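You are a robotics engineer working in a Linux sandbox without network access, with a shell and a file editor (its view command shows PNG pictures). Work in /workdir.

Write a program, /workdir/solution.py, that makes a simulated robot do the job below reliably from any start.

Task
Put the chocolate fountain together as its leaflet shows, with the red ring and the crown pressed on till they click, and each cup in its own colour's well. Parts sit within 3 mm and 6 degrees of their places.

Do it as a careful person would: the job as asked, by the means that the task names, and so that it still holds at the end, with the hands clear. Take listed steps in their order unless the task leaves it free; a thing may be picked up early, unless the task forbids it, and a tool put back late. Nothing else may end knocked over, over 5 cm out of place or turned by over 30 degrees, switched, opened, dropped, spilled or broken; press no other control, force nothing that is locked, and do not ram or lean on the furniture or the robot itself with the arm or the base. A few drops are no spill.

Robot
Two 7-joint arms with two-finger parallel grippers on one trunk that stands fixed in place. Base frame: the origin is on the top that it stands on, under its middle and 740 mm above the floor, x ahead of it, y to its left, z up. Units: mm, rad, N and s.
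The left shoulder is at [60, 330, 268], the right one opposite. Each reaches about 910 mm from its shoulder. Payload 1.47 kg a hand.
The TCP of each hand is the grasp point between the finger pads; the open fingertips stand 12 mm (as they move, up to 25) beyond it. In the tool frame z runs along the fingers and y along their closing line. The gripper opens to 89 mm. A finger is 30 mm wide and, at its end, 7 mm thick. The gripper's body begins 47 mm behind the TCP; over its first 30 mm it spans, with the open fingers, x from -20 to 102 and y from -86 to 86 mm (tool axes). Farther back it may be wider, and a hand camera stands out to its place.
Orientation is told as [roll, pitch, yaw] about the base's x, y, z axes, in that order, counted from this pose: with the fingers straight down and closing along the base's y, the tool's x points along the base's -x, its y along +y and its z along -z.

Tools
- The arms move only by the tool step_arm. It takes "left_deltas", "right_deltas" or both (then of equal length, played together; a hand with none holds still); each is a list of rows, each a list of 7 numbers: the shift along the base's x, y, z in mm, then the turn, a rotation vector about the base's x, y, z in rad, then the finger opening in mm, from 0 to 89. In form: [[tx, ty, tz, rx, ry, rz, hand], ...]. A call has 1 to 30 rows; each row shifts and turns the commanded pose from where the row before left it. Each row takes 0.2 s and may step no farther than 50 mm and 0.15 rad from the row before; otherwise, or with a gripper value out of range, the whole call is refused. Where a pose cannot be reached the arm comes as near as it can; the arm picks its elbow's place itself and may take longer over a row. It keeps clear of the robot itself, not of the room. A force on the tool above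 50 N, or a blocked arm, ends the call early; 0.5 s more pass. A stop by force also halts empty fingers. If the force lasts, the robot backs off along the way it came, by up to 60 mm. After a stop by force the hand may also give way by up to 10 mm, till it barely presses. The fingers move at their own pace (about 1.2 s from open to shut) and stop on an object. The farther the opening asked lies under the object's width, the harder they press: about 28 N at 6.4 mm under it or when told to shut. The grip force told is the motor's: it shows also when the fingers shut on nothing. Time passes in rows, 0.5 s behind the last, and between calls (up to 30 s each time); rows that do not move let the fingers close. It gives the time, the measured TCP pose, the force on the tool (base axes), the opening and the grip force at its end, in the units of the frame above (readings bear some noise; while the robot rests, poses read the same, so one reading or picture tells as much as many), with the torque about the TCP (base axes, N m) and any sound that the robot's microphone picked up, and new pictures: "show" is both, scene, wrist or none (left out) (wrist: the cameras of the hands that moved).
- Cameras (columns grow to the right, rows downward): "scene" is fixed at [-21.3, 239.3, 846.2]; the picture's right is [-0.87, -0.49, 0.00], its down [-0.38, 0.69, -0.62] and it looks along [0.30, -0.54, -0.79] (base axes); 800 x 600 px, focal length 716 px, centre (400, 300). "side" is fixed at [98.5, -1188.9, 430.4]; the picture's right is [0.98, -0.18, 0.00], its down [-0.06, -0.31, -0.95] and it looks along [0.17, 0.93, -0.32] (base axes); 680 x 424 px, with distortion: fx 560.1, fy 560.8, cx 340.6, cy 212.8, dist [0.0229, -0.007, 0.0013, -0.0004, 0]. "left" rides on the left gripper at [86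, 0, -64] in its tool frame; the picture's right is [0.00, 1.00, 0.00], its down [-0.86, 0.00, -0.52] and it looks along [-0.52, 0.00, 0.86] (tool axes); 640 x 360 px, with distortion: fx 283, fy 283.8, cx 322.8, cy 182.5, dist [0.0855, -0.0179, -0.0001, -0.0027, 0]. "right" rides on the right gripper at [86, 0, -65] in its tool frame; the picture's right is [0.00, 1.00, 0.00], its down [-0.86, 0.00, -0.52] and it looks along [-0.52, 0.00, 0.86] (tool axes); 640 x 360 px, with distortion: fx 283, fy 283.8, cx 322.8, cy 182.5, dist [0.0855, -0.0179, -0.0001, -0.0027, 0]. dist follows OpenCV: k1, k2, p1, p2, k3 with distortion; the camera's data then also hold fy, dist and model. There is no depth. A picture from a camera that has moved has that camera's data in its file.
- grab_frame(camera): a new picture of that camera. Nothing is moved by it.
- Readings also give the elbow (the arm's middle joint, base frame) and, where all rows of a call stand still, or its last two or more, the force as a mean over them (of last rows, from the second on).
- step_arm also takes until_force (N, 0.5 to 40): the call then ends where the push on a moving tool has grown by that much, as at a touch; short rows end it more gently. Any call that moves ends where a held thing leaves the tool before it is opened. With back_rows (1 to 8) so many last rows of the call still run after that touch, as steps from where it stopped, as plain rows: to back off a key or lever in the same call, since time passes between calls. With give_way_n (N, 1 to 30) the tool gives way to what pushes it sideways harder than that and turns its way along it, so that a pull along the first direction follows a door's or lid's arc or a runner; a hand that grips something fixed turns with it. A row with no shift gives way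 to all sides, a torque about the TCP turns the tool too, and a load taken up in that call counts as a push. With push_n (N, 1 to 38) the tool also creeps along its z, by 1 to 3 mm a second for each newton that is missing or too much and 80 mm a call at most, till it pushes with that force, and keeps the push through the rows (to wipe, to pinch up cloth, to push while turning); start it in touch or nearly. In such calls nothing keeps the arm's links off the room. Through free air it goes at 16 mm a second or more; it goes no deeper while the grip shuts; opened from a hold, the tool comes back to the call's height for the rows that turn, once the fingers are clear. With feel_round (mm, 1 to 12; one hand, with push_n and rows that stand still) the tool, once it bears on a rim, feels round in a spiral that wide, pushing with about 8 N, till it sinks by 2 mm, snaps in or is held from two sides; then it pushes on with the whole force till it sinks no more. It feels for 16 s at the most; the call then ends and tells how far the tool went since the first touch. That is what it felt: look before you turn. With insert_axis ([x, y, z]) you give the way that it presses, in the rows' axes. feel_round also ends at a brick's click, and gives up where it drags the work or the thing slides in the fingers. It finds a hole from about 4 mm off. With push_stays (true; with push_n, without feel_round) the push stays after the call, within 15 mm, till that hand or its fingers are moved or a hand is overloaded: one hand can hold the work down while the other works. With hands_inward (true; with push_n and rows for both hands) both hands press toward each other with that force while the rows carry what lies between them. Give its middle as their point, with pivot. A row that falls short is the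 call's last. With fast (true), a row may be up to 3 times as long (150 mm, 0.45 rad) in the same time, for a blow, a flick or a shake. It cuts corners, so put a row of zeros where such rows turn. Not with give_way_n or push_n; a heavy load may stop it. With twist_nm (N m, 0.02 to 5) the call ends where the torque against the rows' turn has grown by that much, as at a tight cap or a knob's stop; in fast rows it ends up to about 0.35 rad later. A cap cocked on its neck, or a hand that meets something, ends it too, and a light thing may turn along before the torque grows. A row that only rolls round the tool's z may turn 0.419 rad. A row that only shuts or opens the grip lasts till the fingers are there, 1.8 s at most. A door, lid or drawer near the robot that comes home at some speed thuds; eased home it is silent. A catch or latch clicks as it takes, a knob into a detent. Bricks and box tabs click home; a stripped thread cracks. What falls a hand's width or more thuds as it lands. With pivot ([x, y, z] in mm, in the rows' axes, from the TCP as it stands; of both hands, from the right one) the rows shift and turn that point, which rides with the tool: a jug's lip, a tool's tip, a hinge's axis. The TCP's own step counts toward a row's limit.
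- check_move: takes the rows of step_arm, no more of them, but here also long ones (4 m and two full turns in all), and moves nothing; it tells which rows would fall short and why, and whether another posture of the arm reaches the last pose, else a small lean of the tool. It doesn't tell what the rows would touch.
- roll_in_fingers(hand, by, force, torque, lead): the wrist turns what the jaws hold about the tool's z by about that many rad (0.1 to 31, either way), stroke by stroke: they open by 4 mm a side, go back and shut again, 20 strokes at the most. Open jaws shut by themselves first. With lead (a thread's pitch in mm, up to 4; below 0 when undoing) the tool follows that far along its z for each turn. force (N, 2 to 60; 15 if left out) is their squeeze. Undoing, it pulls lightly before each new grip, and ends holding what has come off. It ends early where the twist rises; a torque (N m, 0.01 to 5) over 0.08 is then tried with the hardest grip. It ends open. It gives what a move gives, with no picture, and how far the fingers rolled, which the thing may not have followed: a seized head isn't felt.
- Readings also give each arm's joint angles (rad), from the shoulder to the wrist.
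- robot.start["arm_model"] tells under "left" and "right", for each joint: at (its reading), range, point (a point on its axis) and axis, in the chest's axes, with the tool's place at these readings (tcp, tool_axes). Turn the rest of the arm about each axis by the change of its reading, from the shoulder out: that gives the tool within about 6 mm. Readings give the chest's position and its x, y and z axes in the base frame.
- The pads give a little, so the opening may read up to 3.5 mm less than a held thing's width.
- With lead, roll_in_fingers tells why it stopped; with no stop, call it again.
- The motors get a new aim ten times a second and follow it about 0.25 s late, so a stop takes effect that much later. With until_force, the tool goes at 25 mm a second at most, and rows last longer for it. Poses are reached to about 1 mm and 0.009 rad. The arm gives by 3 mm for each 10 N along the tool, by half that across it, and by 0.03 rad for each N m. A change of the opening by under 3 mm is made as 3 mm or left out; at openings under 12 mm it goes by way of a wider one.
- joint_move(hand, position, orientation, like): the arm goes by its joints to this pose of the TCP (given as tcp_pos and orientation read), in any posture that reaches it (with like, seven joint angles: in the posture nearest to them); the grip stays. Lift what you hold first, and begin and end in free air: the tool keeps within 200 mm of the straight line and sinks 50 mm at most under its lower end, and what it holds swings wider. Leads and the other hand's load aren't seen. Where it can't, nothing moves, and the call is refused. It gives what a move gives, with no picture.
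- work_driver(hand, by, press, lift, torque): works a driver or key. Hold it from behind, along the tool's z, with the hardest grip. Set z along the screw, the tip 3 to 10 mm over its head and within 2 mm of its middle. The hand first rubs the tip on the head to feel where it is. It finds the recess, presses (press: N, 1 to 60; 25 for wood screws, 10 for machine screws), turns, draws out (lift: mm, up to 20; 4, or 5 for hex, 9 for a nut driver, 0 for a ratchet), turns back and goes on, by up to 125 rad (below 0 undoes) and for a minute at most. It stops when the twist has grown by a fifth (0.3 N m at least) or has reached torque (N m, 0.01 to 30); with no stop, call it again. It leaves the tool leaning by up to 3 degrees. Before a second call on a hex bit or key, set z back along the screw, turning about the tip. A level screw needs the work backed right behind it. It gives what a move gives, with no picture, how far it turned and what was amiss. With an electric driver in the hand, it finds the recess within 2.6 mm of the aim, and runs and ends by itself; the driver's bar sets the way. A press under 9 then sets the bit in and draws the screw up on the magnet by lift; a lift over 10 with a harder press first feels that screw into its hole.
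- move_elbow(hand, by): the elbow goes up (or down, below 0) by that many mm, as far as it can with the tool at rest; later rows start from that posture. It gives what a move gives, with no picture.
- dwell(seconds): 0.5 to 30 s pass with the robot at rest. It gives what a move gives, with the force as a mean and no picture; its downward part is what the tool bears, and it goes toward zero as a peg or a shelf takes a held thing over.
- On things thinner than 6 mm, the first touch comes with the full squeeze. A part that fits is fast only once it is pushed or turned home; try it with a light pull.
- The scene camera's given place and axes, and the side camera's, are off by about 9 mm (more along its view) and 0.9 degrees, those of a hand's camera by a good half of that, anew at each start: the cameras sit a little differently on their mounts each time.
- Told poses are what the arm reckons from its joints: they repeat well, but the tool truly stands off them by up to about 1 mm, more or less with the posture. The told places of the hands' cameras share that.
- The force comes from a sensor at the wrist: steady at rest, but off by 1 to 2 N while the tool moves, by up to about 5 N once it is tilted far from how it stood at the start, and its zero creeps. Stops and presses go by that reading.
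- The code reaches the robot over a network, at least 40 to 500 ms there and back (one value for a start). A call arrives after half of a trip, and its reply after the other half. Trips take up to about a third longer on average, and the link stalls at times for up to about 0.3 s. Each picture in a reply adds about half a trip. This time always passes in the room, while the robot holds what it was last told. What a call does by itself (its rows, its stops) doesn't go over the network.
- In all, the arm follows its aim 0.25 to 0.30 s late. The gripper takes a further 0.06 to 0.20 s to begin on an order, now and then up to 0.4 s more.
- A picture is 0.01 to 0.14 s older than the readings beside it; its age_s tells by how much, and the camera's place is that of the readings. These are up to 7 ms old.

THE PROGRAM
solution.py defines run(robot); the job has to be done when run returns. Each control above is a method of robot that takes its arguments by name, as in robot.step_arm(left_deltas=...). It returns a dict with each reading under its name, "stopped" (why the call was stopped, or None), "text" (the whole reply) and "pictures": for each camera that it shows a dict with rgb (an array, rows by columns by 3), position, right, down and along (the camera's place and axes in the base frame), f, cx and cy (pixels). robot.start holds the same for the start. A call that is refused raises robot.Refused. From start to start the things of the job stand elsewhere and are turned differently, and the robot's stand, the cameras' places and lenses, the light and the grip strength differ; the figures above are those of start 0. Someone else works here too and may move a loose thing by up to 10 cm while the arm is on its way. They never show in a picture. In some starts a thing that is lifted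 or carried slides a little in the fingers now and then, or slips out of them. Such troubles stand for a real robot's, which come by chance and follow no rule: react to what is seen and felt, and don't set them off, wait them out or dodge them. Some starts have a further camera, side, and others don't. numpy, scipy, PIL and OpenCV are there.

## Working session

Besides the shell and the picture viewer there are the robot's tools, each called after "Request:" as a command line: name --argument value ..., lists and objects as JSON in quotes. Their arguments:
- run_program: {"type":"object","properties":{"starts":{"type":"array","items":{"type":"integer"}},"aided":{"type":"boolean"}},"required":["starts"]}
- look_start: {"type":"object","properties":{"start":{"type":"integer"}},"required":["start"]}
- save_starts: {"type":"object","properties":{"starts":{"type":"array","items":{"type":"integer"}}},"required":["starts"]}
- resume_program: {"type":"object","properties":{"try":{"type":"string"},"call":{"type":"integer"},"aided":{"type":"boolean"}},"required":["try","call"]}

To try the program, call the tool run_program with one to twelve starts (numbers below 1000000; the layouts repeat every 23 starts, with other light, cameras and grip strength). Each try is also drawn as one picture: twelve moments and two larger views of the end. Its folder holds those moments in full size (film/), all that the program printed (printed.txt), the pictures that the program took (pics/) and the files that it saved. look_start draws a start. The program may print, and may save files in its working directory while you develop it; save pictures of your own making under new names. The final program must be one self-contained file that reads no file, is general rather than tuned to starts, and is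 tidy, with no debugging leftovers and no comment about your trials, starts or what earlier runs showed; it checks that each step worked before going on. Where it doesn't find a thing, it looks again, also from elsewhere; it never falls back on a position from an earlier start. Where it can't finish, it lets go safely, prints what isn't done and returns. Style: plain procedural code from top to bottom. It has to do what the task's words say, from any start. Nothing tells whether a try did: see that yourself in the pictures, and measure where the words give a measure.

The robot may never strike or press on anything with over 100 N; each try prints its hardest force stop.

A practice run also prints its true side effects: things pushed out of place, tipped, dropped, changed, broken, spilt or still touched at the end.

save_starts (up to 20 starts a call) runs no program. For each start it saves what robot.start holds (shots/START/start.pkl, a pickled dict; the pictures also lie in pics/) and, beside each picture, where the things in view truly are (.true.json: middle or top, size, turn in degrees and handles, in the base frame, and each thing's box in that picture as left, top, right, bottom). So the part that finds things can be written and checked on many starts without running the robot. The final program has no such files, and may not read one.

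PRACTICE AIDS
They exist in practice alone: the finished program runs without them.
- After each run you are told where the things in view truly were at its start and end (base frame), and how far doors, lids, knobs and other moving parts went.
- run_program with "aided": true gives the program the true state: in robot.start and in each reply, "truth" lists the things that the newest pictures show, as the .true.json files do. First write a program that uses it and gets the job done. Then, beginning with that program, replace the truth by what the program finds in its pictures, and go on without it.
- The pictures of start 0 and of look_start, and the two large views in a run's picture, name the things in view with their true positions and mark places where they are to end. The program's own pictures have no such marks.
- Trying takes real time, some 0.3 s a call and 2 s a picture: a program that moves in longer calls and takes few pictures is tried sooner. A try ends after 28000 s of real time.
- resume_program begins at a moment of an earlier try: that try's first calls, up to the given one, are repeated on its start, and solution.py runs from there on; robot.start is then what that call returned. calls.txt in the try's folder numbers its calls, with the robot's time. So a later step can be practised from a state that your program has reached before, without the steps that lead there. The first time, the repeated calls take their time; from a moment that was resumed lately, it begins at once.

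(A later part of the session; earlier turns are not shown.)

Request:
run_program --starts '[47,48,49,50,51,52,53,54,55,56,57]' --aided true

```text
start 47: the program ran to its end; ended at 724 s after 489 calls; force stops 0; side effects: none; picture: runs/021_start47/film.png
truly, at the start (base frame, mm): fountain base middle [258.0, -75.0, 44.0], turned -176.0 degrees; fountain bowl middle [92.0, 149.0, 14.0], turned -100.0 degrees; fountain auger middle [368.0, -330.0, 61.0], turned -73.0 degrees; fountain tower middle [454.0, -269.0, 68.0], turned -15.0 degrees; large fountain tier middle [237.0, -283.0, 14.0], turned 55.0 degrees; medium fountain tier middle [434.0, 120.0, 14.0], turned -38.0 degrees; small fountain tier middle [432.0, -24.0, 14.0], turned -118.0 degrees; topping cup middle [449.0, -345.0, 17.0], turned 127.0 degrees; topping cup middle [493.0, -181.0, 17.0], turned -114.0 degrees; topping cup middle [407.0, -191.0, 17.0], turned -2.0 degrees; sealing ring middle [555.0, 141.0, 5.0], turned 100.0 degrees; fountain crown middle [455.0, -115.0, 12.0], turned -90.0 degrees; spinner crank middle [764.0, 50.0, 288.0], turned to 0.0 degrees (shut 0.0, open 360.0); fountain leaflet middle [637.0, -171.0, 133.0], turned -91.0 degrees; salad oil bottle middle [770.0, 230.0, 259.0], turned 170.0 degrees
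truly, at the end (base frame, mm): fountain base middle [258.0, -75.0, 44.0], turned -176.0 degrees; fountain bowl middle [259.0, -101.0, 64.0], turned -160.0 degrees; fountain auger middle [259.0, -101.0, 137.0], turned 1.0 degrees; fountain tower middle [260.0, -100.0, 122.0], turned 25.0 degrees; large fountain tier middle [260.0, -101.0, 108.0], turned -154.0 degrees; medium fountain tier middle [259.0, -100.0, 138.0], turned -38.0 degrees; small fountain tier middle [260.0, -100.0, 166.0], turned -108.0 degrees; topping cup middle [315.0, -25.0, 27.0], turned -142.0 degrees; topping cup middle [254.0, -7.0, 27.0], turned 87.0 degrees; topping cup middle [195.0, -34.0, 27.0], turned 9.0 degrees; sealing ring middle [260.0, -102.0, 71.0], turned 102.0 degrees; fountain crown middle [260.0, -100.0, 194.0], turned -73.0 degrees; perch ring middle [280.0, 380.0, 12.0], turned -90.0 degrees; feeder flower middle [405.0, 433.0, 5.0], turned -73.0 degrees; feeder basin middle [295.0, 550.0, 12.0], turned -90.0 degrees; feeder flower middle [405.0, 372.0, 5.0], turned -56.0 degrees
truly, parts that move: spinner crank turns from 0 (shut) to 360 (open) degrees: 0 at the start, 0 to 0 on the way, 0 at the end

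start 48: the program ran to its end; ended at 718 s after 489 calls; force stops 0; side effects: none; picture: runs/021_start48/film.png
truly, at the start (base frame, mm): fountain base middle [298.0, -270.0, 44.0], turned -90.0 degrees; fountain bowl middle [186.0, -100.0, 14.0], turned -93.0 degrees; fountain auger middle [287.0, -575.0, 61.0], turned -104.0 degrees; fountain tower middle [461.0, -321.0, 68.0], turned -81.0 degrees; large fountain tier middle [182.0, -438.0, 14.0], turned 9.0 degrees; medium fountain tier middle [448.0, 11.0, 14.0], turned 11.0 degrees; small fountain tier middle [368.0, -103.0, 14.0], turned 101.0 degrees; topping cup middle [478.0, -421.0, 17.0], turned -6.0 degrees; topping cup middle [480.0, -526.0, 17.0], turned -101.0 degrees; topping cup middle [357.0, -390.0, 17.0], turned -89.0 degrees; sealing ring middle [306.0, -9.0, 5.0], turned -81.0 degrees; fountain crown middle [351.0, -460.0, 12.0], turned 7.0 degrees; salad oil bottle middle [770.0, 30.0, 259.0], turned 170.0 degrees; spinner crank middle [764.0, -150.0, 288.0], turned to 0.0 degrees (shut 0.0, open 360.0); fountain leaflet middle [634.0, -380.0, 133.0], turned -90.0 degrees; bee guard middle [462.0, 120.0, 7.0], turned -90.0 degrees
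truly, at the end (base frame, mm): fountain base middle [298.0, -270.0, 44.0], turned -90.0 degrees; fountain bowl middle [325.0, -270.0, 64.0], turned -113.0 degrees; fountain auger middle [325.0, -270.0, 137.0], turned -30.0 degrees; fountain tower middle [325.0, -269.0, 122.0], turned -72.0 degrees; large fountain tier middle [325.0, -269.0, 108.0], turned 179.0 degrees; medium fountain tier middle [325.0, -269.0, 138.0], turned -30.0 degrees; small fountain tier middle [325.0, -269.0, 166.0], turned 70.0 degrees; topping cup middle [254.0, -209.0, 27.0], turned 173.0 degrees; topping cup middle [231.0, -270.0, 27.0], turned -31.0 degrees; topping cup middle [253.0, -330.0, 27.0], turned -78.0 degrees; sealing ring middle [325.0, -270.0, 71.0], turned -122.0 degrees; fountain crown middle [325.0, -269.0, 194.0], turned 40.0 degrees; feeder basin middle [295.0, 350.0, 12.0], turned -90.0 degrees; fountain leaflet middle [634.0, -380.0, 133.0], turned -90.0 degrees; ant moat middle [400.0, 455.0, 11.0], turned -90.0 degrees; feeder flower middle [405.0, 294.0, 5.0], turned -90.0 degrees
truly, parts that move: spinner crank turns from 0 (shut) to 360 (open) degrees: 0 at the start, 0 to 0 on the way, 0 at the end

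start 49: the program ran to its end; ended at 1093 s after 692 calls; force stops 0; side effects: none; picture: runs/021_start49/film.png
truly, at the start (base frame, mm): fountain base middle [231.0, -309.0, 44.0], turned -98.0 degrees; fountain bowl middle [182.0, -90.0, 14.0], turned -152.0 degrees; fountain auger middle [352.0, -549.0, 61.0], turned -109.0 degrees; fountain tower middle [232.0, -617.0, 68.0], turned -94.0 degrees; large fountain tier middle [134.0, -503.0, 14.0], turned -65.0 degrees; medium fountain tier middle [345.0, -146.0, 14.0], turned 3.0 degrees; small fountain tier middle [395.0, -260.0, 14.0], turned -92.0 degrees; topping cup middle [420.0, -573.0, 17.0], turned 148.0 degrees; topping cup middle [318.0, -460.0, 17.0], turned -90.0 degrees; topping cup middle [503.0, -140.0, 17.0], turned -81.0 degrees; sealing ring middle [359.0, -6.0, 5.0], turned 81.0 degrees; fountain crown middle [405.0, -381.0, 12.0], turned 51.0 degrees; salad oil bottle middle [720.0, -20.0, 259.0], turned 170.0 degrees; spinner crank middle [714.0, -200.0, 288.0], turned to 0.0 degrees (shut 0.0, open 360.0); lid middle [720.0, -20.0, 354.0], turned 170.0 degrees; bee guard middle [412.0, 70.0, 7.0], turned -90.0 degrees
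truly, at the end (base frame, mm): fountain base middle [260.0, -329.0, 44.0], turned -108.0 degrees; fountain bowl middle [286.0, -337.0, 64.0], turned 177.0 degrees; fountain auger middle [285.0, -337.0, 137.0], turned -108.0 degrees; fountain tower middle [286.0, -337.0, 122.0], turned -43.0 degrees; large fountain tier middle [287.0, -337.0, 108.0], turned 115.0 degrees; medium fountain tier middle [287.0, -337.0, 138.0], turned -37.0 degrees; small fountain tier middle [287.0, -337.0, 166.0], turned -103.0 degrees; topping cup middle [235.0, -258.0, 27.0], turned 107.0 degrees; topping cup middle [196.0, -308.0, 27.0], turned 155.0 degrees; topping cup middle [198.0, -373.0, 27.0], turned -20.0 degrees; sealing ring middle [285.0, -337.0, 71.0], turned 77.0 degrees; fountain crown middle [286.0, -337.0, 194.0], turned 48.0 degrees; fountain leaflet middle [566.0, -415.0, 133.0], turned -89.0 degrees; ant moat middle [350.0, 405.0, 11.0], turned -90.0 degrees; feeder basin middle [245.0, 300.0, 12.0], turned -90.0 degrees; feeder leaflet middle [584.0, 410.0, 133.0], turned -90.0 degrees
truly, parts that move: spinner crank turns from 0 (shut) to 360 (open) degrees: 0 at the start, 0 to 0 on the way, 0 at the end

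start 50: the program ran to its end; ended at 532 s after 313 calls; force stops 0; side effects: none; picture: runs/021_start50/film.png
truly, at the start (base frame, mm): fountain base middle [248.0, -320.0, 44.0], turned -90.0 degrees; fountain bowl middle [170.0, -91.0, 14.0], turned -68.0 degrees; fountain auger middle [345.0, -581.0, 61.0], turned -97.0 degrees; fountain tower middle [411.0, -573.0, 68.0], turned -79.0 degrees; large fountain tier middle [69.0, -467.0, 14.0], turned -116.0 degrees; medium fountain tier middle [346.0, -112.0, 14.0], turned -14.0 degrees; small fountain tier middle [400.0, -276.0, 14.0], turned 109.0 degrees; topping cup middle [250.0, -604.0, 17.0], turned 28.0 degrees; topping cup middle [393.0, -392.0, 17.0], turned -44.0 degrees; topping cup middle [199.0, -456.0, 17.0], turned -2.0 degrees; sealing ring middle [364.0, -16.0, 5.0], turned 119.0 degrees; fountain crown middle [448.0, -80.0, 12.0], turned 54.0 degrees; bee guard middle [412.0, 70.0, 7.0], turned -90.0 degrees; feeder flower middle [356.0, 62.0, 5.0], turned -39.0 degrees; lid middle [720.0, -20.0, 354.0], turned 170.0 degrees; salad oil bottle middle [720.0, -20.0, 259.0], turned 170.0 degrees
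truly, at the end (base frame, mm): fountain base middle [259.0, -333.0, 44.0], turned -110.0 degrees; fountain bowl middle [284.0, -342.0, 64.0], turned -85.0 degrees; fountain auger middle [345.0, -581.0, 61.0], turned -97.0 degrees; fountain tower middle [411.0, -573.0, 68.0], turned -79.0 degrees; large fountain tier middle [69.0, -467.0, 14.0], turned -116.0 degrees; medium fountain tier middle [346.0, -112.0, 14.0], turned -14.0 degrees; small fountain tier middle [400.0, -276.0, 14.0], turned 109.0 degrees; topping cup middle [250.0, -604.0, 17.0], turned 28.0 degrees; topping cup middle [393.0, -392.0, 17.0], turned -44.0 degrees; topping cup middle [199.0, -456.0, 17.0], turned -2.0 degrees; sealing ring middle [284.0, -342.0, 72.0], turned 104.0 degrees; fountain crown middle [448.0, -80.0, 12.0], turned 54.0 degrees; ant moat middle [350.0, 405.0, 11.0], turned -90.0 degrees; feeder flower middle [356.0, 62.0, 5.0], turned -39.0 degrees; feeder basin middle [245.0, 300.0, 12.0], turned -90.0 degrees; feeder leaflet middle [584.0, 410.0, 133.0], turned -90.0 degrees
truly, parts that move: spinner crank turns from 0 (shut) to 360 (open) degrees: 0 at the start, 0 to 0 on the way, 0 at the end
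Not done: ring, auger, tower, large tier, medium tier, small tier, crown, pink cup, yellow cup, teal cup

start 51: the program ran to its end; ended at 1144 s after 742 calls; force stops 0; side effects: none; picture: runs/021_start51/film.png
truly, at the start (base frame, mm): fountain base middle [270.0, -272.0, 44.0], turned -85.0 degrees; fountain bowl middle [243.0, -89.0, 14.0], turned -88.0 degrees; fountain auger middle [336.0, -558.0, 61.0], turned -70.0 degrees; fountain tower middle [350.0, -439.0, 68.0], turned -4.0 degrees; large fountain tier middle [221.0, -505.0, 14.0], turned -133.0 degrees; medium fountain tier middle [538.0, -54.0, 14.0], turned 110.0 degrees; small fountain tier middle [469.0, -181.0, 14.0], turned 158.0 degrees; topping cup middle [447.0, -553.0, 17.0], turned 16.0 degrees; topping cup middle [406.0, -368.0, 17.0], turned 176.0 degrees; topping cup middle [376.0, -105.0, 17.0], turned -6.0 degrees; sealing ring middle [404.0, 41.0, 5.0], turned 30.0 degrees; fountain crown middle [446.0, -304.0, 12.0], turned 0.0 degrees; feeder flower middle [406.0, 112.0, 5.0], turned -39.0 degrees; bee guard middle [462.0, 120.0, 7.0], turned -90.0 degrees; spinner crank middle [764.0, -150.0, 288.0], turned to 0.0 degrees (shut 0.0, open 360.0); feeder flower middle [405.0, 172.0, 5.0], turned -56.0 degrees
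truly, at the end (base frame, mm): fountain base middle [270.0, -272.0, 44.0], turned -85.0 degrees; fountain bowl middle [298.0, -269.0, 64.0], turned -108.0 degrees; fountain auger middle [297.0, -269.0, 137.0], turned -25.0 degrees; fountain tower middle [298.0, -270.0, 122.0], turned 36.0 degrees; large fountain tier middle [297.0, -270.0, 108.0], turned -114.0 degrees; medium fountain tier middle [298.0, -270.0, 138.0], turned 100.0 degrees; small fountain tier middle [298.0, -270.0, 166.0], turned 152.0 degrees; topping cup middle [220.0, -215.0, 27.0], turned 41.0 degrees; topping cup middle [203.0, -277.0, 27.0], turned -47.0 degrees; topping cup middle [231.0, -336.0, 27.0], turned 52.0 degrees; sealing ring middle [297.0, -269.0, 71.0], turned 20.0 degrees; fountain crown middle [298.0, -270.0, 194.0], turned 10.0 degrees; feeder basin middle [295.0, 350.0, 12.0], turned -90.0 degrees; ant moat middle [400.0, 455.0, 11.0], turned -90.0 degrees; fountain leaflet middle [634.0, -380.0, 133.0], turned -90.0 degrees; feeder flower middle [405.0, 294.0, 5.0], turned -90.0 degrees
truly, parts that move: spinner crank turns from 0 (shut) to 360 (open) degrees: 0 at the start, 0 to 0 on the way, 0 at the end

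start 52: the program ran to its end; ended at 520 s after 294 calls; force stops 0; side effects: none; picture: runs/021_start52/film.png
truly, at the start (base frame, mm): fountain base middle [314.0, -271.0, 44.0], turned -93.0 degrees; fountain bowl middle [167.0, -5.0, 14.0], turned -16.0 degrees; fountain auger middle [364.0, -569.0, 61.0], turned -93.0 degrees; fountain tower middle [459.0, -522.0, 68.0], turned 6.0 degrees; large fountain tier middle [151.0, -495.0, 14.0], turned -135.0 degrees; medium fountain tier middle [410.0, -120.0, 14.0], turned -90.0 degrees; small fountain tier middle [480.0, -218.0, 14.0], turned -91.0 degrees; topping cup middle [468.0, -297.0, 17.0], turned -136.0 degrees; topping cup middle [304.0, -470.0, 17.0], turned 105.0 degrees; topping cup middle [400.0, -404.0, 17.0], turned 162.0 degrees; sealing ring middle [549.0, -92.0, 5.0], turned 27.0 degrees; fountain crown middle [303.0, -110.0, 12.0], turned 171.0 degrees; salad oil bottle middle [770.0, 30.0, 259.0], turned 170.0 degrees; fountain leaflet middle [634.0, -380.0, 133.0], turned -90.0 degrees; spinner crank middle [764.0, -150.0, 288.0], turned to 0.0 degrees (shut 0.0, open 360.0); bee guard middle [462.0, 120.0, 7.0], turned -90.0 degrees
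truly, at the end (base frame, mm): fountain base middle [314.0, -272.0, 44.0], turned -93.0 degrees; fountain bowl middle [342.0, -273.0, 64.0], turned -75.0 degrees; fountain auger middle [364.0, -569.0, 61.0], turned -93.0 degrees; fountain tower middle [459.0, -522.0, 68.0], turned 6.0 degrees; large fountain tier middle [151.0, -495.0, 14.0], turned -135.0 degrees; medium fountain tier middle [410.0, -120.0, 14.0], turned -90.0 degrees; small fountain tier middle [480.0, -218.0, 14.0], turned -91.0 degrees; topping cup middle [468.0, -297.0, 17.0], turned -136.0 degrees; topping cup middle [304.0, -470.0, 17.0], turned 105.0 degrees; topping cup middle [400.0, -404.0, 17.0], turned 162.0 degrees; sealing ring middle [341.0, -273.0, 72.0], turned 12.0 degrees; fountain crown middle [303.0, -110.0, 12.0], turned 171.0 degrees; feeder basin middle [295.0, 350.0, 12.0], turned -90.0 degrees; feeder flower middle [405.0, 294.0, 5.0], turned -90.0 degrees; bee guard middle [462.0, 285.0, 7.0], turned -90.0 degrees; feeder flower middle [405.0, 233.0, 5.0], turned -73.0 degrees
truly, parts that move: spinner crank turns from 0 (shut) to 360 (open) degrees: 0 at the start, 0 to 0 on the way, 0 at the end
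Not done: ring, auger, tower, large tier, medium tier, small tier, crown, pink cup, yellow cup, teal cup

start 53: the program ran to its end; ended at 958 s after 670 calls; force stops 0; side effects: none; picture: runs/021_start53/film.png
truly, at the start (base frame, mm): fountain base middle [211.0, -314.0, 44.0], turned -178.0 degrees; fountain bowl middle [195.0, -26.0, 14.0], turned 52.0 degrees; fountain auger middle [386.0, -522.0, 61.0], turned -76.0 degrees; fountain tower middle [372.0, -445.0, 68.0], turned 35.0 degrees; large fountain tier middle [260.0, -488.0, 14.0], turned -88.0 degrees; medium fountain tier middle [362.0, -103.0, 14.0], turned -88.0 degrees; small fountain tier middle [356.0, -266.0, 14.0], turned 12.0 degrees; topping cup middle [464.0, -396.0, 17.0], turned 83.0 degrees; topping cup middle [488.0, -578.0, 17.0], turned -25.0 degrees; topping cup middle [449.0, -498.0, 17.0], turned 168.0 degrees; sealing ring middle [566.0, -101.0, 5.0], turned -151.0 degrees; fountain crown middle [471.0, -314.0, 12.0], turned -89.0 degrees; fountain leaflet middle [634.0, -380.0, 133.0], turned -90.0 degrees; feeder flower middle [406.0, 112.0, 5.0], turned -39.0 degrees; bee guard middle [462.0, 120.0, 7.0], turned -90.0 degrees; spinner crank middle [764.0, -150.0, 288.0], turned to 0.0 degrees (shut 0.0, open 360.0)
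truly, at the end (base frame, mm): fountain base middle [205.0, -278.0, 44.0], turned 172.0 degrees; fountain bowl middle [202.0, -305.0, 64.0], turned -127.0 degrees; fountain auger middle [202.0, -305.0, 137.0], turned 171.0 degrees; fountain tower middle [203.0, -304.0, 122.0], turned -116.0 degrees; large fountain tier middle [203.0, -304.0, 108.0], turned 143.0 degrees; medium fountain tier middle [203.0, -304.0, 138.0], turned 168.0 degrees; small fountain tier middle [202.0, -305.0, 166.0], turned 11.0 degrees; topping cup middle [272.0, -241.0, 27.0], turned -143.0 degrees; topping cup middle [215.0, -212.0, 27.0], turned 119.0 degrees; topping cup middle [152.0, -225.0, 27.0], turned -67.0 degrees; sealing ring middle [202.0, -305.0, 71.0], turned 88.0 degrees; fountain crown middle [203.0, -304.0, 194.0], turned -55.0 degrees; feeder basin middle [295.0, 350.0, 12.0], turned -90.0 degrees; ant moat middle [400.0, 455.0, 11.0], turned -90.0 degrees; feeder flower middle [405.0, 294.0, 5.0], turned -90.0 degrees; perch ring middle [280.0, 180.0, 12.0], turned -90.0 degrees
truly, parts that move: spinner crank turns from 0 (shut) to 360 (open) degrees: 0 at the start, 0 to 0 on the way, 0 at the end

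start 54: the program ran to its end; ended at 1387 s after 928 calls; force stops 0; side effects: none; picture: runs/021_start54/film.png
truly, at the start (base frame, mm): fountain base middle [235.0, -316.0, 44.0], turned -92.0 degrees; fountain bowl middle [191.0, -45.0, 14.0], turned -177.0 degrees; fountain auger middle [395.0, -586.0, 61.0], turned -97.0 degrees; fountain tower middle [317.0, -531.0, 68.0], turned -5.0 degrees; large fountain tier middle [64.0, -532.0, 14.0], turned -169.0 degrees; medium fountain tier middle [366.0, -158.0, 14.0], turned -73.0 degrees; small fountain tier middle [416.0, -273.0, 14.0], turned -92.0 degrees; topping cup middle [201.0, -528.0, 17.0], turned -35.0 degrees; topping cup middle [420.0, -509.0, 17.0], turned 52.0 degrees; topping cup middle [318.0, -458.0, 17.0], turned -84.0 degrees; sealing ring middle [231.0, -170.0, 5.0], turned -175.0 degrees; fountain crown middle [373.0, -360.0, 12.0], turned -99.0 degrees; salad oil bottle middle [720.0, -20.0, 259.0], turned 170.0 degrees; lid middle [720.0, -20.0, 354.0], turned 170.0 degrees; bee guard middle [412.0, 70.0, 7.0], turned -90.0 degrees; feeder flower middle [356.0, 62.0, 5.0], turned -39.0 degrees
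truly, at the end (base frame, mm): fountain base middle [260.0, -290.0, 44.0], turned -70.0 degrees; fountain bowl middle [286.0, -281.0, 64.0], turned -174.0 degrees; fountain auger middle [286.0, -281.0, 137.0], turned -72.0 degrees; fountain tower middle [286.0, -281.0, 122.0], turned 48.0 degrees; large fountain tier middle [287.0, -280.0, 108.0], turned 48.0 degrees; medium fountain tier middle [287.0, -281.0, 138.0], turned -91.0 degrees; small fountain tier middle [287.0, -281.0, 166.0], turned -90.0 degrees; topping cup middle [198.0, -249.0, 27.0], turned -105.0 degrees; topping cup middle [196.0, -313.0, 27.0], turned -28.0 degrees; topping cup middle [238.0, -363.0, 27.0], turned -47.0 degrees; sealing ring middle [285.0, -281.0, 71.0], turned 150.0 degrees; fountain crown middle [286.0, -281.0, 194.0], turned -77.0 degrees; fountain leaflet middle [584.0, -430.0, 133.0], turned -90.0 degrees; ant moat middle [350.0, 405.0, 11.0], turned -90.0 degrees; feeder basin middle [245.0, 300.0, 12.0], turned -90.0 degrees; feeder leaflet middle [584.0, 410.0, 133.0], turned -90.0 degrees
truly, parts that move: spinner crank turns from 0 (shut) to 360 (open) degrees: 0 at the start, 0 to 0 on the way, 0 at the end

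start 55: the program ran to its end; ended at 1162 s after 675 calls; force stops 0; side effects: fountain cup teal on the floor; picture: runs/021_start55/film.png
truly, at the start (base frame, mm): fountain base middle [317.0, -288.0, 44.0], turned -90.0 degrees; fountain bowl middle [271.0, -99.0, 14.0], turned -86.0 degrees; fountain auger middle [295.0, -427.0, 61.0], turned -122.0 degrees; fountain tower middle [396.0, -478.0, 68.0], turned 4.0 degrees; large fountain tier middle [178.0, -510.0, 14.0], turned -163.0 degrees; medium fountain tier middle [472.0, -119.0, 14.0], turned -89.0 degrees; small fountain tier middle [468.0, -238.0, 14.0], turned -92.0 degrees; topping cup middle [394.0, -552.0, 17.0], turned 13.0 degrees; topping cup middle [471.0, -464.0, 17.0], turned 143.0 degrees; topping cup middle [165.0, -260.0, 17.0], turned -139.0 degrees; sealing ring middle [473.0, -1.0, 5.0], turned 31.0 degrees; fountain crown middle [477.0, -362.0, 12.0], turned -93.0 degrees; feeder flower middle [406.0, 112.0, 5.0], turned -39.0 degrees; bee guard middle [462.0, 120.0, 7.0], turned -90.0 degrees; feeder flower middle [405.0, 172.0, 5.0], turned -56.0 degrees; bee guard middle [462.0, 175.0, 7.0], turned -90.0 degrees
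truly, at the end (base frame, mm): fountain base middle [317.0, -288.0, 44.0], turned -90.0 degrees; fountain bowl middle [345.0, -288.0, 64.0], turned -126.0 degrees; fountain auger middle [344.0, -288.0, 137.0], turned -87.0 degrees; fountain tower middle [345.0, -287.0, 122.0], turned 22.0 degrees; large fountain tier middle [343.0, -288.0, 108.0], turned 142.0 degrees; medium fountain tier middle [344.0, -288.0, 138.0], turned -109.0 degrees; small fountain tier middle [344.0, -287.0, 166.0], turned -106.0 degrees; topping cup middle [272.0, -228.0, 27.0], turned -158.0 degrees; topping cup middle [251.0, -288.0, 27.0], turned -129.0 degrees; topping cup middle [294.0, -1279.0, -723.0], turned -81.0 degrees; sealing ring middle [344.0, -288.0, 71.0], turned -5.0 degrees; fountain crown middle [345.0, -287.0, 194.0], turned -78.0 degrees; feeder basin middle [295.0, 350.0, 12.0], turned -90.0 degrees; ant moat middle [400.0, 455.0, 11.0], turned -90.0 degrees; feeder flower middle [405.0, 294.0, 5.0], turned -90.0 degrees; bee guard middle [462.0, 285.0, 7.0], turned -90.0 degrees
truly, parts that move: spinner crank turns from 0 (shut) to 360 (open) degrees: 0 at the start, 0 to 0 on the way, 0 at the end
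Not done: teal cup

start 56: the program ran to its end; ended at 1785 s after 1147 calls; force stops 0; side effects: none; picture: runs/021_start56/film.png
truly, at the start (base frame, mm): fountain base middle [223.0, -287.0, 44.0], turned -87.0 degrees; fountain bowl middle [235.0, -91.0, 14.0], turned 87.0 degrees; fountain auger middle [310.0, -528.0, 61.0], turned -82.0 degrees; fountain tower middle [391.0, -549.0, 68.0], turned -168.0 degrees; large fountain tier middle [189.0, -558.0, 14.0], turned 134.0 degrees; medium fountain tier middle [364.0, -115.0, 14.0], turned -89.0 degrees; small fountain tier middle [409.0, -253.0, 14.0], turned 90.0 degrees; topping cup middle [82.0, -422.0, 17.0], turned 8.0 degrees; topping cup middle [412.0, -472.0, 17.0], turned 63.0 degrees; topping cup middle [265.0, -414.0, 17.0], turned -85.0 degrees; sealing ring middle [511.0, -124.0, 5.0], turned -115.0 degrees; fountain crown middle [400.0, -372.0, 12.0], turned -158.0 degrees; salad oil bottle middle [720.0, -20.0, 259.0], turned 170.0 degrees; lid middle [720.0, -20.0, 354.0], turned 170.0 degrees; spinner crank middle [714.0, -200.0, 288.0], turned to 0.0 degrees (shut 0.0, open 360.0); bee guard middle [412.0, 70.0, 7.0], turned -90.0 degrees
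truly, at the end (base frame, mm): fountain base middle [253.0, -283.0, 44.0], turned -96.0 degrees; fountain bowl middle [280.0, -285.0, 64.0], turned 86.0 degrees; fountain auger middle [280.0, -286.0, 137.0], turned -37.0 degrees; fountain tower middle [281.0, -285.0, 122.0], turned -116.0 degrees; large fountain tier middle [281.0, -285.0, 108.0], turned 176.0 degrees; medium fountain tier middle [280.0, -285.0, 138.0], turned -119.0 degrees; small fountain tier middle [280.0, -285.0, 166.0], turned 90.0 degrees; topping cup middle [215.0, -218.0, 27.0], turned -162.0 degrees; topping cup middle [187.0, -276.0, 27.0], turned 100.0 degrees; topping cup middle [202.0, -340.0, 27.0], turned -170.0 degrees; sealing ring middle [280.0, -286.0, 71.0], turned -58.0 degrees; fountain crown middle [281.0, -285.0, 194.0], turned -143.0 degrees; ant moat middle [350.0, 405.0, 11.0], turned -90.0 degrees; fountain leaflet middle [584.0, -430.0, 133.0], turned -90.0 degrees; feeder basin middle [245.0, 300.0, 12.0], turned -90.0 degrees; feeder leaflet middle [584.0, 410.0, 133.0], turned -90.0 degrees
truly, parts that move: spinner crank turns from 0 (shut) to 360 (open) degrees: 0 at the start, 0 to 0 on the way, 0 at the end

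start 57: the program ran to its end; ended at 1285 s after 900 calls; force stops 0; side effects: none; picture: runs/021_start57/film.png
truly, at the start (base frame, mm): fountain base middle [245.0, -400.0, 44.0], turned -85.0 degrees; fountain bowl middle [98.0, -183.0, 14.0], turned 75.0 degrees; fountain auger middle [339.0, -669.0, 61.0], turned -67.0 degrees; fountain tower middle [114.0, -641.0, 68.0], turned -180.0 degrees; large fountain tier middle [7.0, -520.0, 14.0], turned -89.0 degrees; medium fountain tier middle [266.0, -223.0, 14.0], turned -99.0 degrees; small fountain tier middle [452.0, -161.0, 14.0], turned 62.0 degrees; topping cup middle [387.0, -411.0, 17.0], turned 66.0 degrees; topping cup middle [364.0, -597.0, 17.0], turned -10.0 degrees; topping cup middle [387.0, -506.0, 17.0], turned 91.0 degrees; sealing ring middle [276.0, -98.0, 5.0], turned 135.0 degrees; fountain crown middle [257.0, -575.0, 12.0], turned -28.0 degrees; salad oil bottle middle [670.0, -70.0, 259.0], turned 170.0 degrees; lid middle [670.0, -70.0, 354.0], turned 170.0 degrees; spinner crank middle [664.0, -250.0, 288.0], turned to 0.0 degrees (shut 0.0, open 360.0); bee guard middle [362.0, 20.0, 7.0], turned -90.0 degrees
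truly, at the end (base frame, mm): fountain base middle [244.0, -401.0, 44.0], turned -84.0 degrees; fountain bowl middle [271.0, -398.0, 64.0], turned -3.0 degrees; fountain auger middle [271.0, -398.0, 137.0], turned -23.0 degrees; fountain tower middle [271.0, -398.0, 122.0], turned -113.0 degrees; large fountain tier middle [270.0, -398.0, 108.0], turned 97.0 degrees; medium fountain tier middle [271.0, -398.0, 138.0], turned -148.0 degrees; small fountain tier middle [271.0, -399.0, 166.0], turned 12.0 degrees; topping cup middle [193.0, -346.0, 27.0], turned 99.0 degrees; topping cup middle [177.0, -409.0, 27.0], turned 67.0 degrees; topping cup middle [206.0, -466.0, 27.0], turned 102.0 degrees; sealing ring middle [271.0, -398.0, 72.0], turned 107.0 degrees; fountain crown middle [271.0, -398.0, 194.0], turned 13.0 degrees; fountain leaflet middle [534.0, -480.0, 133.0], turned -90.0 degrees; ant moat middle [300.0, 355.0, 11.0], turned -90.0 degrees; feeder leaflet middle [534.0, 360.0, 133.0], turned -90.0 degrees; feeder basin middle [195.0, 250.0, 12.0], turned -90.0 degrees
truly, parts that move: spinner crank turns from 0 (shut) to 360 (open) degrees: 0 at the start, 0 to 0 on the way, 0 at the end
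```

```bash
cd /workdir; cat > dev/n.sh <<'EOF'
#!/bin/bash
# brief notes: only what is unusual
awk '
/ seen /{ if ($4>=0.6) next }
/ held /{ if ($4>=0.55) { gsub(/[\[\]]/," "); if ($5*$5+$6*$6+$7*$7<9 && $8*$8<0.003) next } }
/ fountain /{ if ($4>=0.6) next }
/ lean 0 12.00/{ printf "%s %s %s\n",$1,$2,$3; next }
/^ *[0-9]+ +[0-9]+        /{ next }
/^(chest|the right tool|stopped in)/{next}
{ sub(/; the commanded pose is now the measured one/,""); print substr($0,1,170) }' "$1/notes.txt"
EOF
chmod +x dev/n.sh; for s in 50 52; do echo == $s; dev/n.sh runs/021_start$s; done; echo == 55; dev/n.sh runs/021_start55
```

```text
== 50
 11   49 survey 12 0.93 [274.2 -321.5 0.0] 3.14 (482.17 -416.46 220) ([3.0 2.7 5.2 1.1 -0.8 -0.3] 0.20)
 14  100 study 3 [274.1 -321.3 0.0] 3.14 ([2.9 2.4 5.2 0.8 -0.6 -0.2] 0.22)
 14  100 stand 120.47 138.75 9 -21 -0.40
14 100 base
 17  130    slid [-0.4 -6.2 -11.6] None
 20  153 study 3 [283.3 -343.3 0.0] 2.79 ([2.8 2.5 5.2 0.9 -0.6 -0.2] 0.24)
20 153 bowl
 25  186    held 0.85  0.2 0.2 -3.6  -0.00 40.50
 25  191    lowered True [0.2 0.5 18.3] 
 25  193    pressed [284.0 -343.6 65.2]  [[0.0, 1.0, 0.0], [2.0, 2.0, 0.0], [0.0, 1.0, 0.0]] None
 25  196    lowered True [1.1 0.1 -0.2] 
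 26  200    seated 0.77 [0.5 0.0 -0.2]
26 200 ring
 31  242    lowered True [0.4 0.2 1.7] 
 31  251    pressed [284.8 -343.2 64.6]  [[-1.0, -1.0, 16.0], [-2.0, -1.0, 19.0], [-2.0, 2.0, 24.0]] None
 31  266    pressed  283.7 -344.6 75.3     -2.0, 1.0, 8.0 ,  -3.0, -0.0, 11.0 ,  -3.0, -1.0, 11.0   stopped in row 1 (right hand): the held thing left the tool
 31  280    pressed  285.1 -346.8 76.6     -0.0, -1.0, 5.0 ,  -2.0, -1.0, 8.0 ,  -6.0, -3.0, 14.0   stopped in row 1 (right hand): the held thing left the tool
 32  282    seated 0.85 [0.8 -0.2 -0.5]
 44  327 survey 12 0.92 [283.6 -343.6 0.0] 2.79 (482.17 -416.46 220) ([2.9 2.5 5.2 0.9 -0.6 -0.1] 0.18)
 56  395 survey 12 0.91 [283.6 -343.4 0.0] 2.79 (482.17 -416.46 220) ([2.9 2.5 5.2 1.0 -0.6 -0.1] 0.18)
 68  463 survey 12 0.91 [283.6 -343.5 0.0] 2.79 (482.17 -416.46 220) ([2.9 2.6 5.2 1.0 -0.6 -0.1] 0.19)
 80  532 survey 12 0.92 [283.6 -343.5 0.0] 2.79 (482.17 -416.46 220) ([2.9 2.6 5.2 1.0 -0.6 -0.1] 0.19)
 80  532 end rss 233 cpu 136.31
== 52
 11   49 survey 12 0.95 [341.9 -273.2 0.0] 3.09 (535.64 -380.11 220) ([-2.1 2.4 7.6 2.3 -3.4 -0.2] 0.21)
 14  100 study 3 [341.7 -273.8 0.0] 3.09 ([-2.1 2.1 7.7 1.9 -3.4 -0.2] 0.21)
 14  100 stand 197.55 197.55 0 0 -0.00
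14 100 bowl
 19  142    lowered True [-0.2 -1.2 9.5] 
 19  144    pressed [341.7 -274.1 55.8]  [[1.0, -4.0, 0.0], [0.0, -0.0, 0.0], [0.0, 0.0, 0.0]] None
 19  146    lowered True [0.1 -1.0 0.2] 
 20  150    seated 0.74 [0.4 -1.0 -0.3]
20 150 ring
 25  196    lowered True [0.4 0.2 8.2] 
 25  198    pressed [342.5 -273.7 71.0]  [[-1.0, -0.0, 0.0], [-0.0, -0.0, -0.0], [0.0, -0.0, 0.0]] None
 25  200    lowered True [0.2 0.1 1.6] 
 25  208    pressed [342.6 -273.4 64.2]  [[-5.0, 0.0, 19.0], [-5.0, 0.0, 19.0], [-2.0, -1.0, 17.0]] None
 25  224    pressed  346.1 -273.3 76.0     0.0, -1.0, 7.0 ,  -3.0, 0.0, 9.0 ,  3.0, -0.0, 8.0   stopped in row 1 (right hand): the held thing left the tool
 25  247    pressed  344.6 -273.9 75.1     -3.0, -1.0, 23.0 ,  -4.0, -1.0, 25.0 ,  -5.0, -1.0, 28.0   stopped in row 1 (right hand): the held thing left the tool
 26  253    seated 0.92 [-0.3 -0.8 0.9]
 38  301 survey 12 0.93 [342.1 -273.4 0.0] 3.09 (535.64 -380.11 220) ([-2.0 2.0 7.7 1.8 -3.6 -0.4] 0.21)
 50  373 survey 12 0.93 [342.1 -273.4 0.0] 3.09 (535.64 -380.11 220) ([-1.9 2.0 7.6 1.8 -3.6 -0.4] 0.22)
 62  446 survey 12 0.93 [342.0 -273.3 0.0] 3.09 (535.64 -380.11 220) ([-1.9 2.0 7.6 1.8 -3.6 -0.4] 0.22)
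 74  519 survey 12 0.93 [342.1 -273.2 0.0] 3.09 (535.64 -380.11 220) ([-1.9 2.0 7.6 1.9 -3.6 -0.4] 0.21)
 74  519 end rss 233 cpu 137.42
== 55
 11   54 survey 12 0.95 [342.6 -286.5 0.0] 3.14 (528.08 -371.55 220) ([-1.2 -4.3 0.7 -1.0 -0.9 -3.2] 0.19)
 14  107 study 3 [342.5 -287.1 0.0] 3.14 ([-1.4 -4.4 0.7 -1.2 -0.8 -3.2] 0.19)
 14  107 stand 193.34 190.41 -3 0 -0.00
14 107 bowl
 19  154    lowered True [0.3 -0.3 -0.4] 
 20  159    seated 0.70 [0.0 0.1 -0.6]
20 159 ring
 24  199    held 0.85  2.3 -0.4 -2.1  -0.02 43.20
 25  212    lowered True [0.2 -0.3 0.6] 
 25  223    pressed [343.3 -287.3 62.8] snap [[-2.0, -1.0, 18.0], [-4.0, -2.0, 20.0], [-4.0, 1.0, 21.0]] None
 26  230    seated 0.88 [0.3 -1.0 -2.4]
26 230 auger
 31  279    lowered True [-0.1 -0.1 0.4] 
 31  286    twisted [-0.1 0.1 -48.2] [-6.0 7.0 -4.0] stopped in row 26 (right hand): the torque grew by the amount asked
 31  292    twisted [0.0 0.1 -71.0] [-5.0 -3.0 1.0] stopped in row 27 (right hand): the torque grew by the amount asked
 32  297    seated 0.64 [0.2 0.3 -0.5]
32 297 tower
 37  354    lowered True [0.3 0.0 -1.4] 
 38  358    seated 0.84 [0.4 0.6 -1.6]
38 358 large
 41  386    lost None
 43  395    landed off [-0.3 -0.0 0.3 0.0 -0.0 -0.0 0.0] [0.7 0.0 -1.0 1.8 2.8 -1.3 -1.6] None
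 53  442 survey 12 0.88 [342.6 -286.6 0.0] 3.15 (528.08 -371.55 220) ([-1.2 -4.8 0.9 -1.7 -1.0 -3.0] 0.27)
53 442 large
 56  496    refused [-1.8 -0.7 0.8 2.6 -1.8 -0.4 -2.0] [-1.2 -0.8 0.5 2.5 -1.2 0.1 -2.0]
 58  524    lowered False [0.3 -0.1 21.0] 
 59  529    seated 0.57 [-1.1 0.3 -0.2]
59 529 medium
 64  585    lowered True [0.3 -0.4 -0.6] 
 65  589    seated 0.57 [-0.4 -0.1 -0.9]
65 589 small
 69  627    held 0.67  1.3 0.0 -2.9  0.01 42.80
 70  642    lowered True [0.3 0.4 -0.5] 
 71  647    seated 0.74 [0.0 0.7 -0.0]
71 647 crown
 76  690    lowered True [0.3 -0.3 0.1] 
 76  700    pressed [344.0 -286.5 177.6]  [[-2.0, -0.0, 17.0], [-1.0, -1.0, 16.0], [-2.0, -0.0, 16.0]] None
 76  726    pressed [342.8 -287.0 199.0] snap [[-3.0, -2.0, 18.0], [-3.0, -0.0, 19.0], [-4.0, -3.0, 20.0]] None
 77  731    seated 0.81 [1.0 -0.1 -0.7]
 77  731 pink cup lean 0.70 12.00
 77  736    landed off [0.3 -0.0 -0.3 0.0 0.0 0.0 -0.0] [-1.3 0.0 0.8 1.6 0.1 1.5 -2.3] None
 81  774    held 0.92  4.5 1.7 -2.4  -0.11 37.20
 82  786    lowered True [-0.3 1.4 2.2] 
 83  790    seated 0.97 [0.2 -0.5 0.4]
 83  790 yellow cup lean 0.50 11.20
 86  833    refused [2.3 0.6 -2.5 2.3 -2.1 -1.1 -0.7] [2.9 0.9 -2.4 2.9 -2.9 -0.7 -2.4]
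 87  838    held 0.94  1.4 -0.7 -2.9  0.02 37.20
 88  849    lowered True [0.1 0.1 4.7] 
 88  852    pressed [248.5 -287.6 11.9]  [[-0.0, -0.0, 0.0], [-0.0, -0.0, 0.0], [-0.0, -0.0, 0.0]] None
 88  854    lowered True [0.3 0.2 -2.7] 
 89  858    seated 0.99 [0.5 0.3 -1.0]
 89  858 teal cup lean 0.70 12.00
 92  898    landed off [-0.4 -0.4 1.1 -0.1 -1.1 0.4 0.5] [1.6 -1.2 -3.0 1.2 -1.9 -1.6 -1.2] None
 92  906    landed off  0.0 -0.1 -0.0 -0.1 -0.1 0.0 -0.0   0.7 0.4 -1.8 2.3 -2.3 -1.4 -0.2  stopped (right hand): the held thing left the tool
 92  906    go_over failed 18.52 stopped (right hand): the held thing left the tool
104  957 survey 12 0.84 [342.9 -286.4 0.0] 3.15 (528.08 -371.55 220) ([-1.1 -4.9 1.0 -1.9 -1.1 -3.0] 0.29)
104  957       
116 1023 survey 12 0.85 [342.9 -286.4 0.0] 3.15 (528.08 -371.55 220) ([-1.1 -4.9 1.0 -1.8 -1.1 -2.9] 0.29)
116 1023       
128 1094 survey 12 0.84 [342.8 -286.5 0.0] 3.15 (528.08 -371.55 220) ([-1.1 -4.9 1.0 -1.8 -1.1 -2.9] 0.28)
128 1094       
140 1162 survey 12 0.84 [342.9 -286.5 0.0] 3.15 (528.08 -371.55 220) ([-1.1 -4.9 1.0 -1.8 -1.1 -2.9] 0.28)
140 1162       
140 1162 end rss 235 cpu 135.63
```

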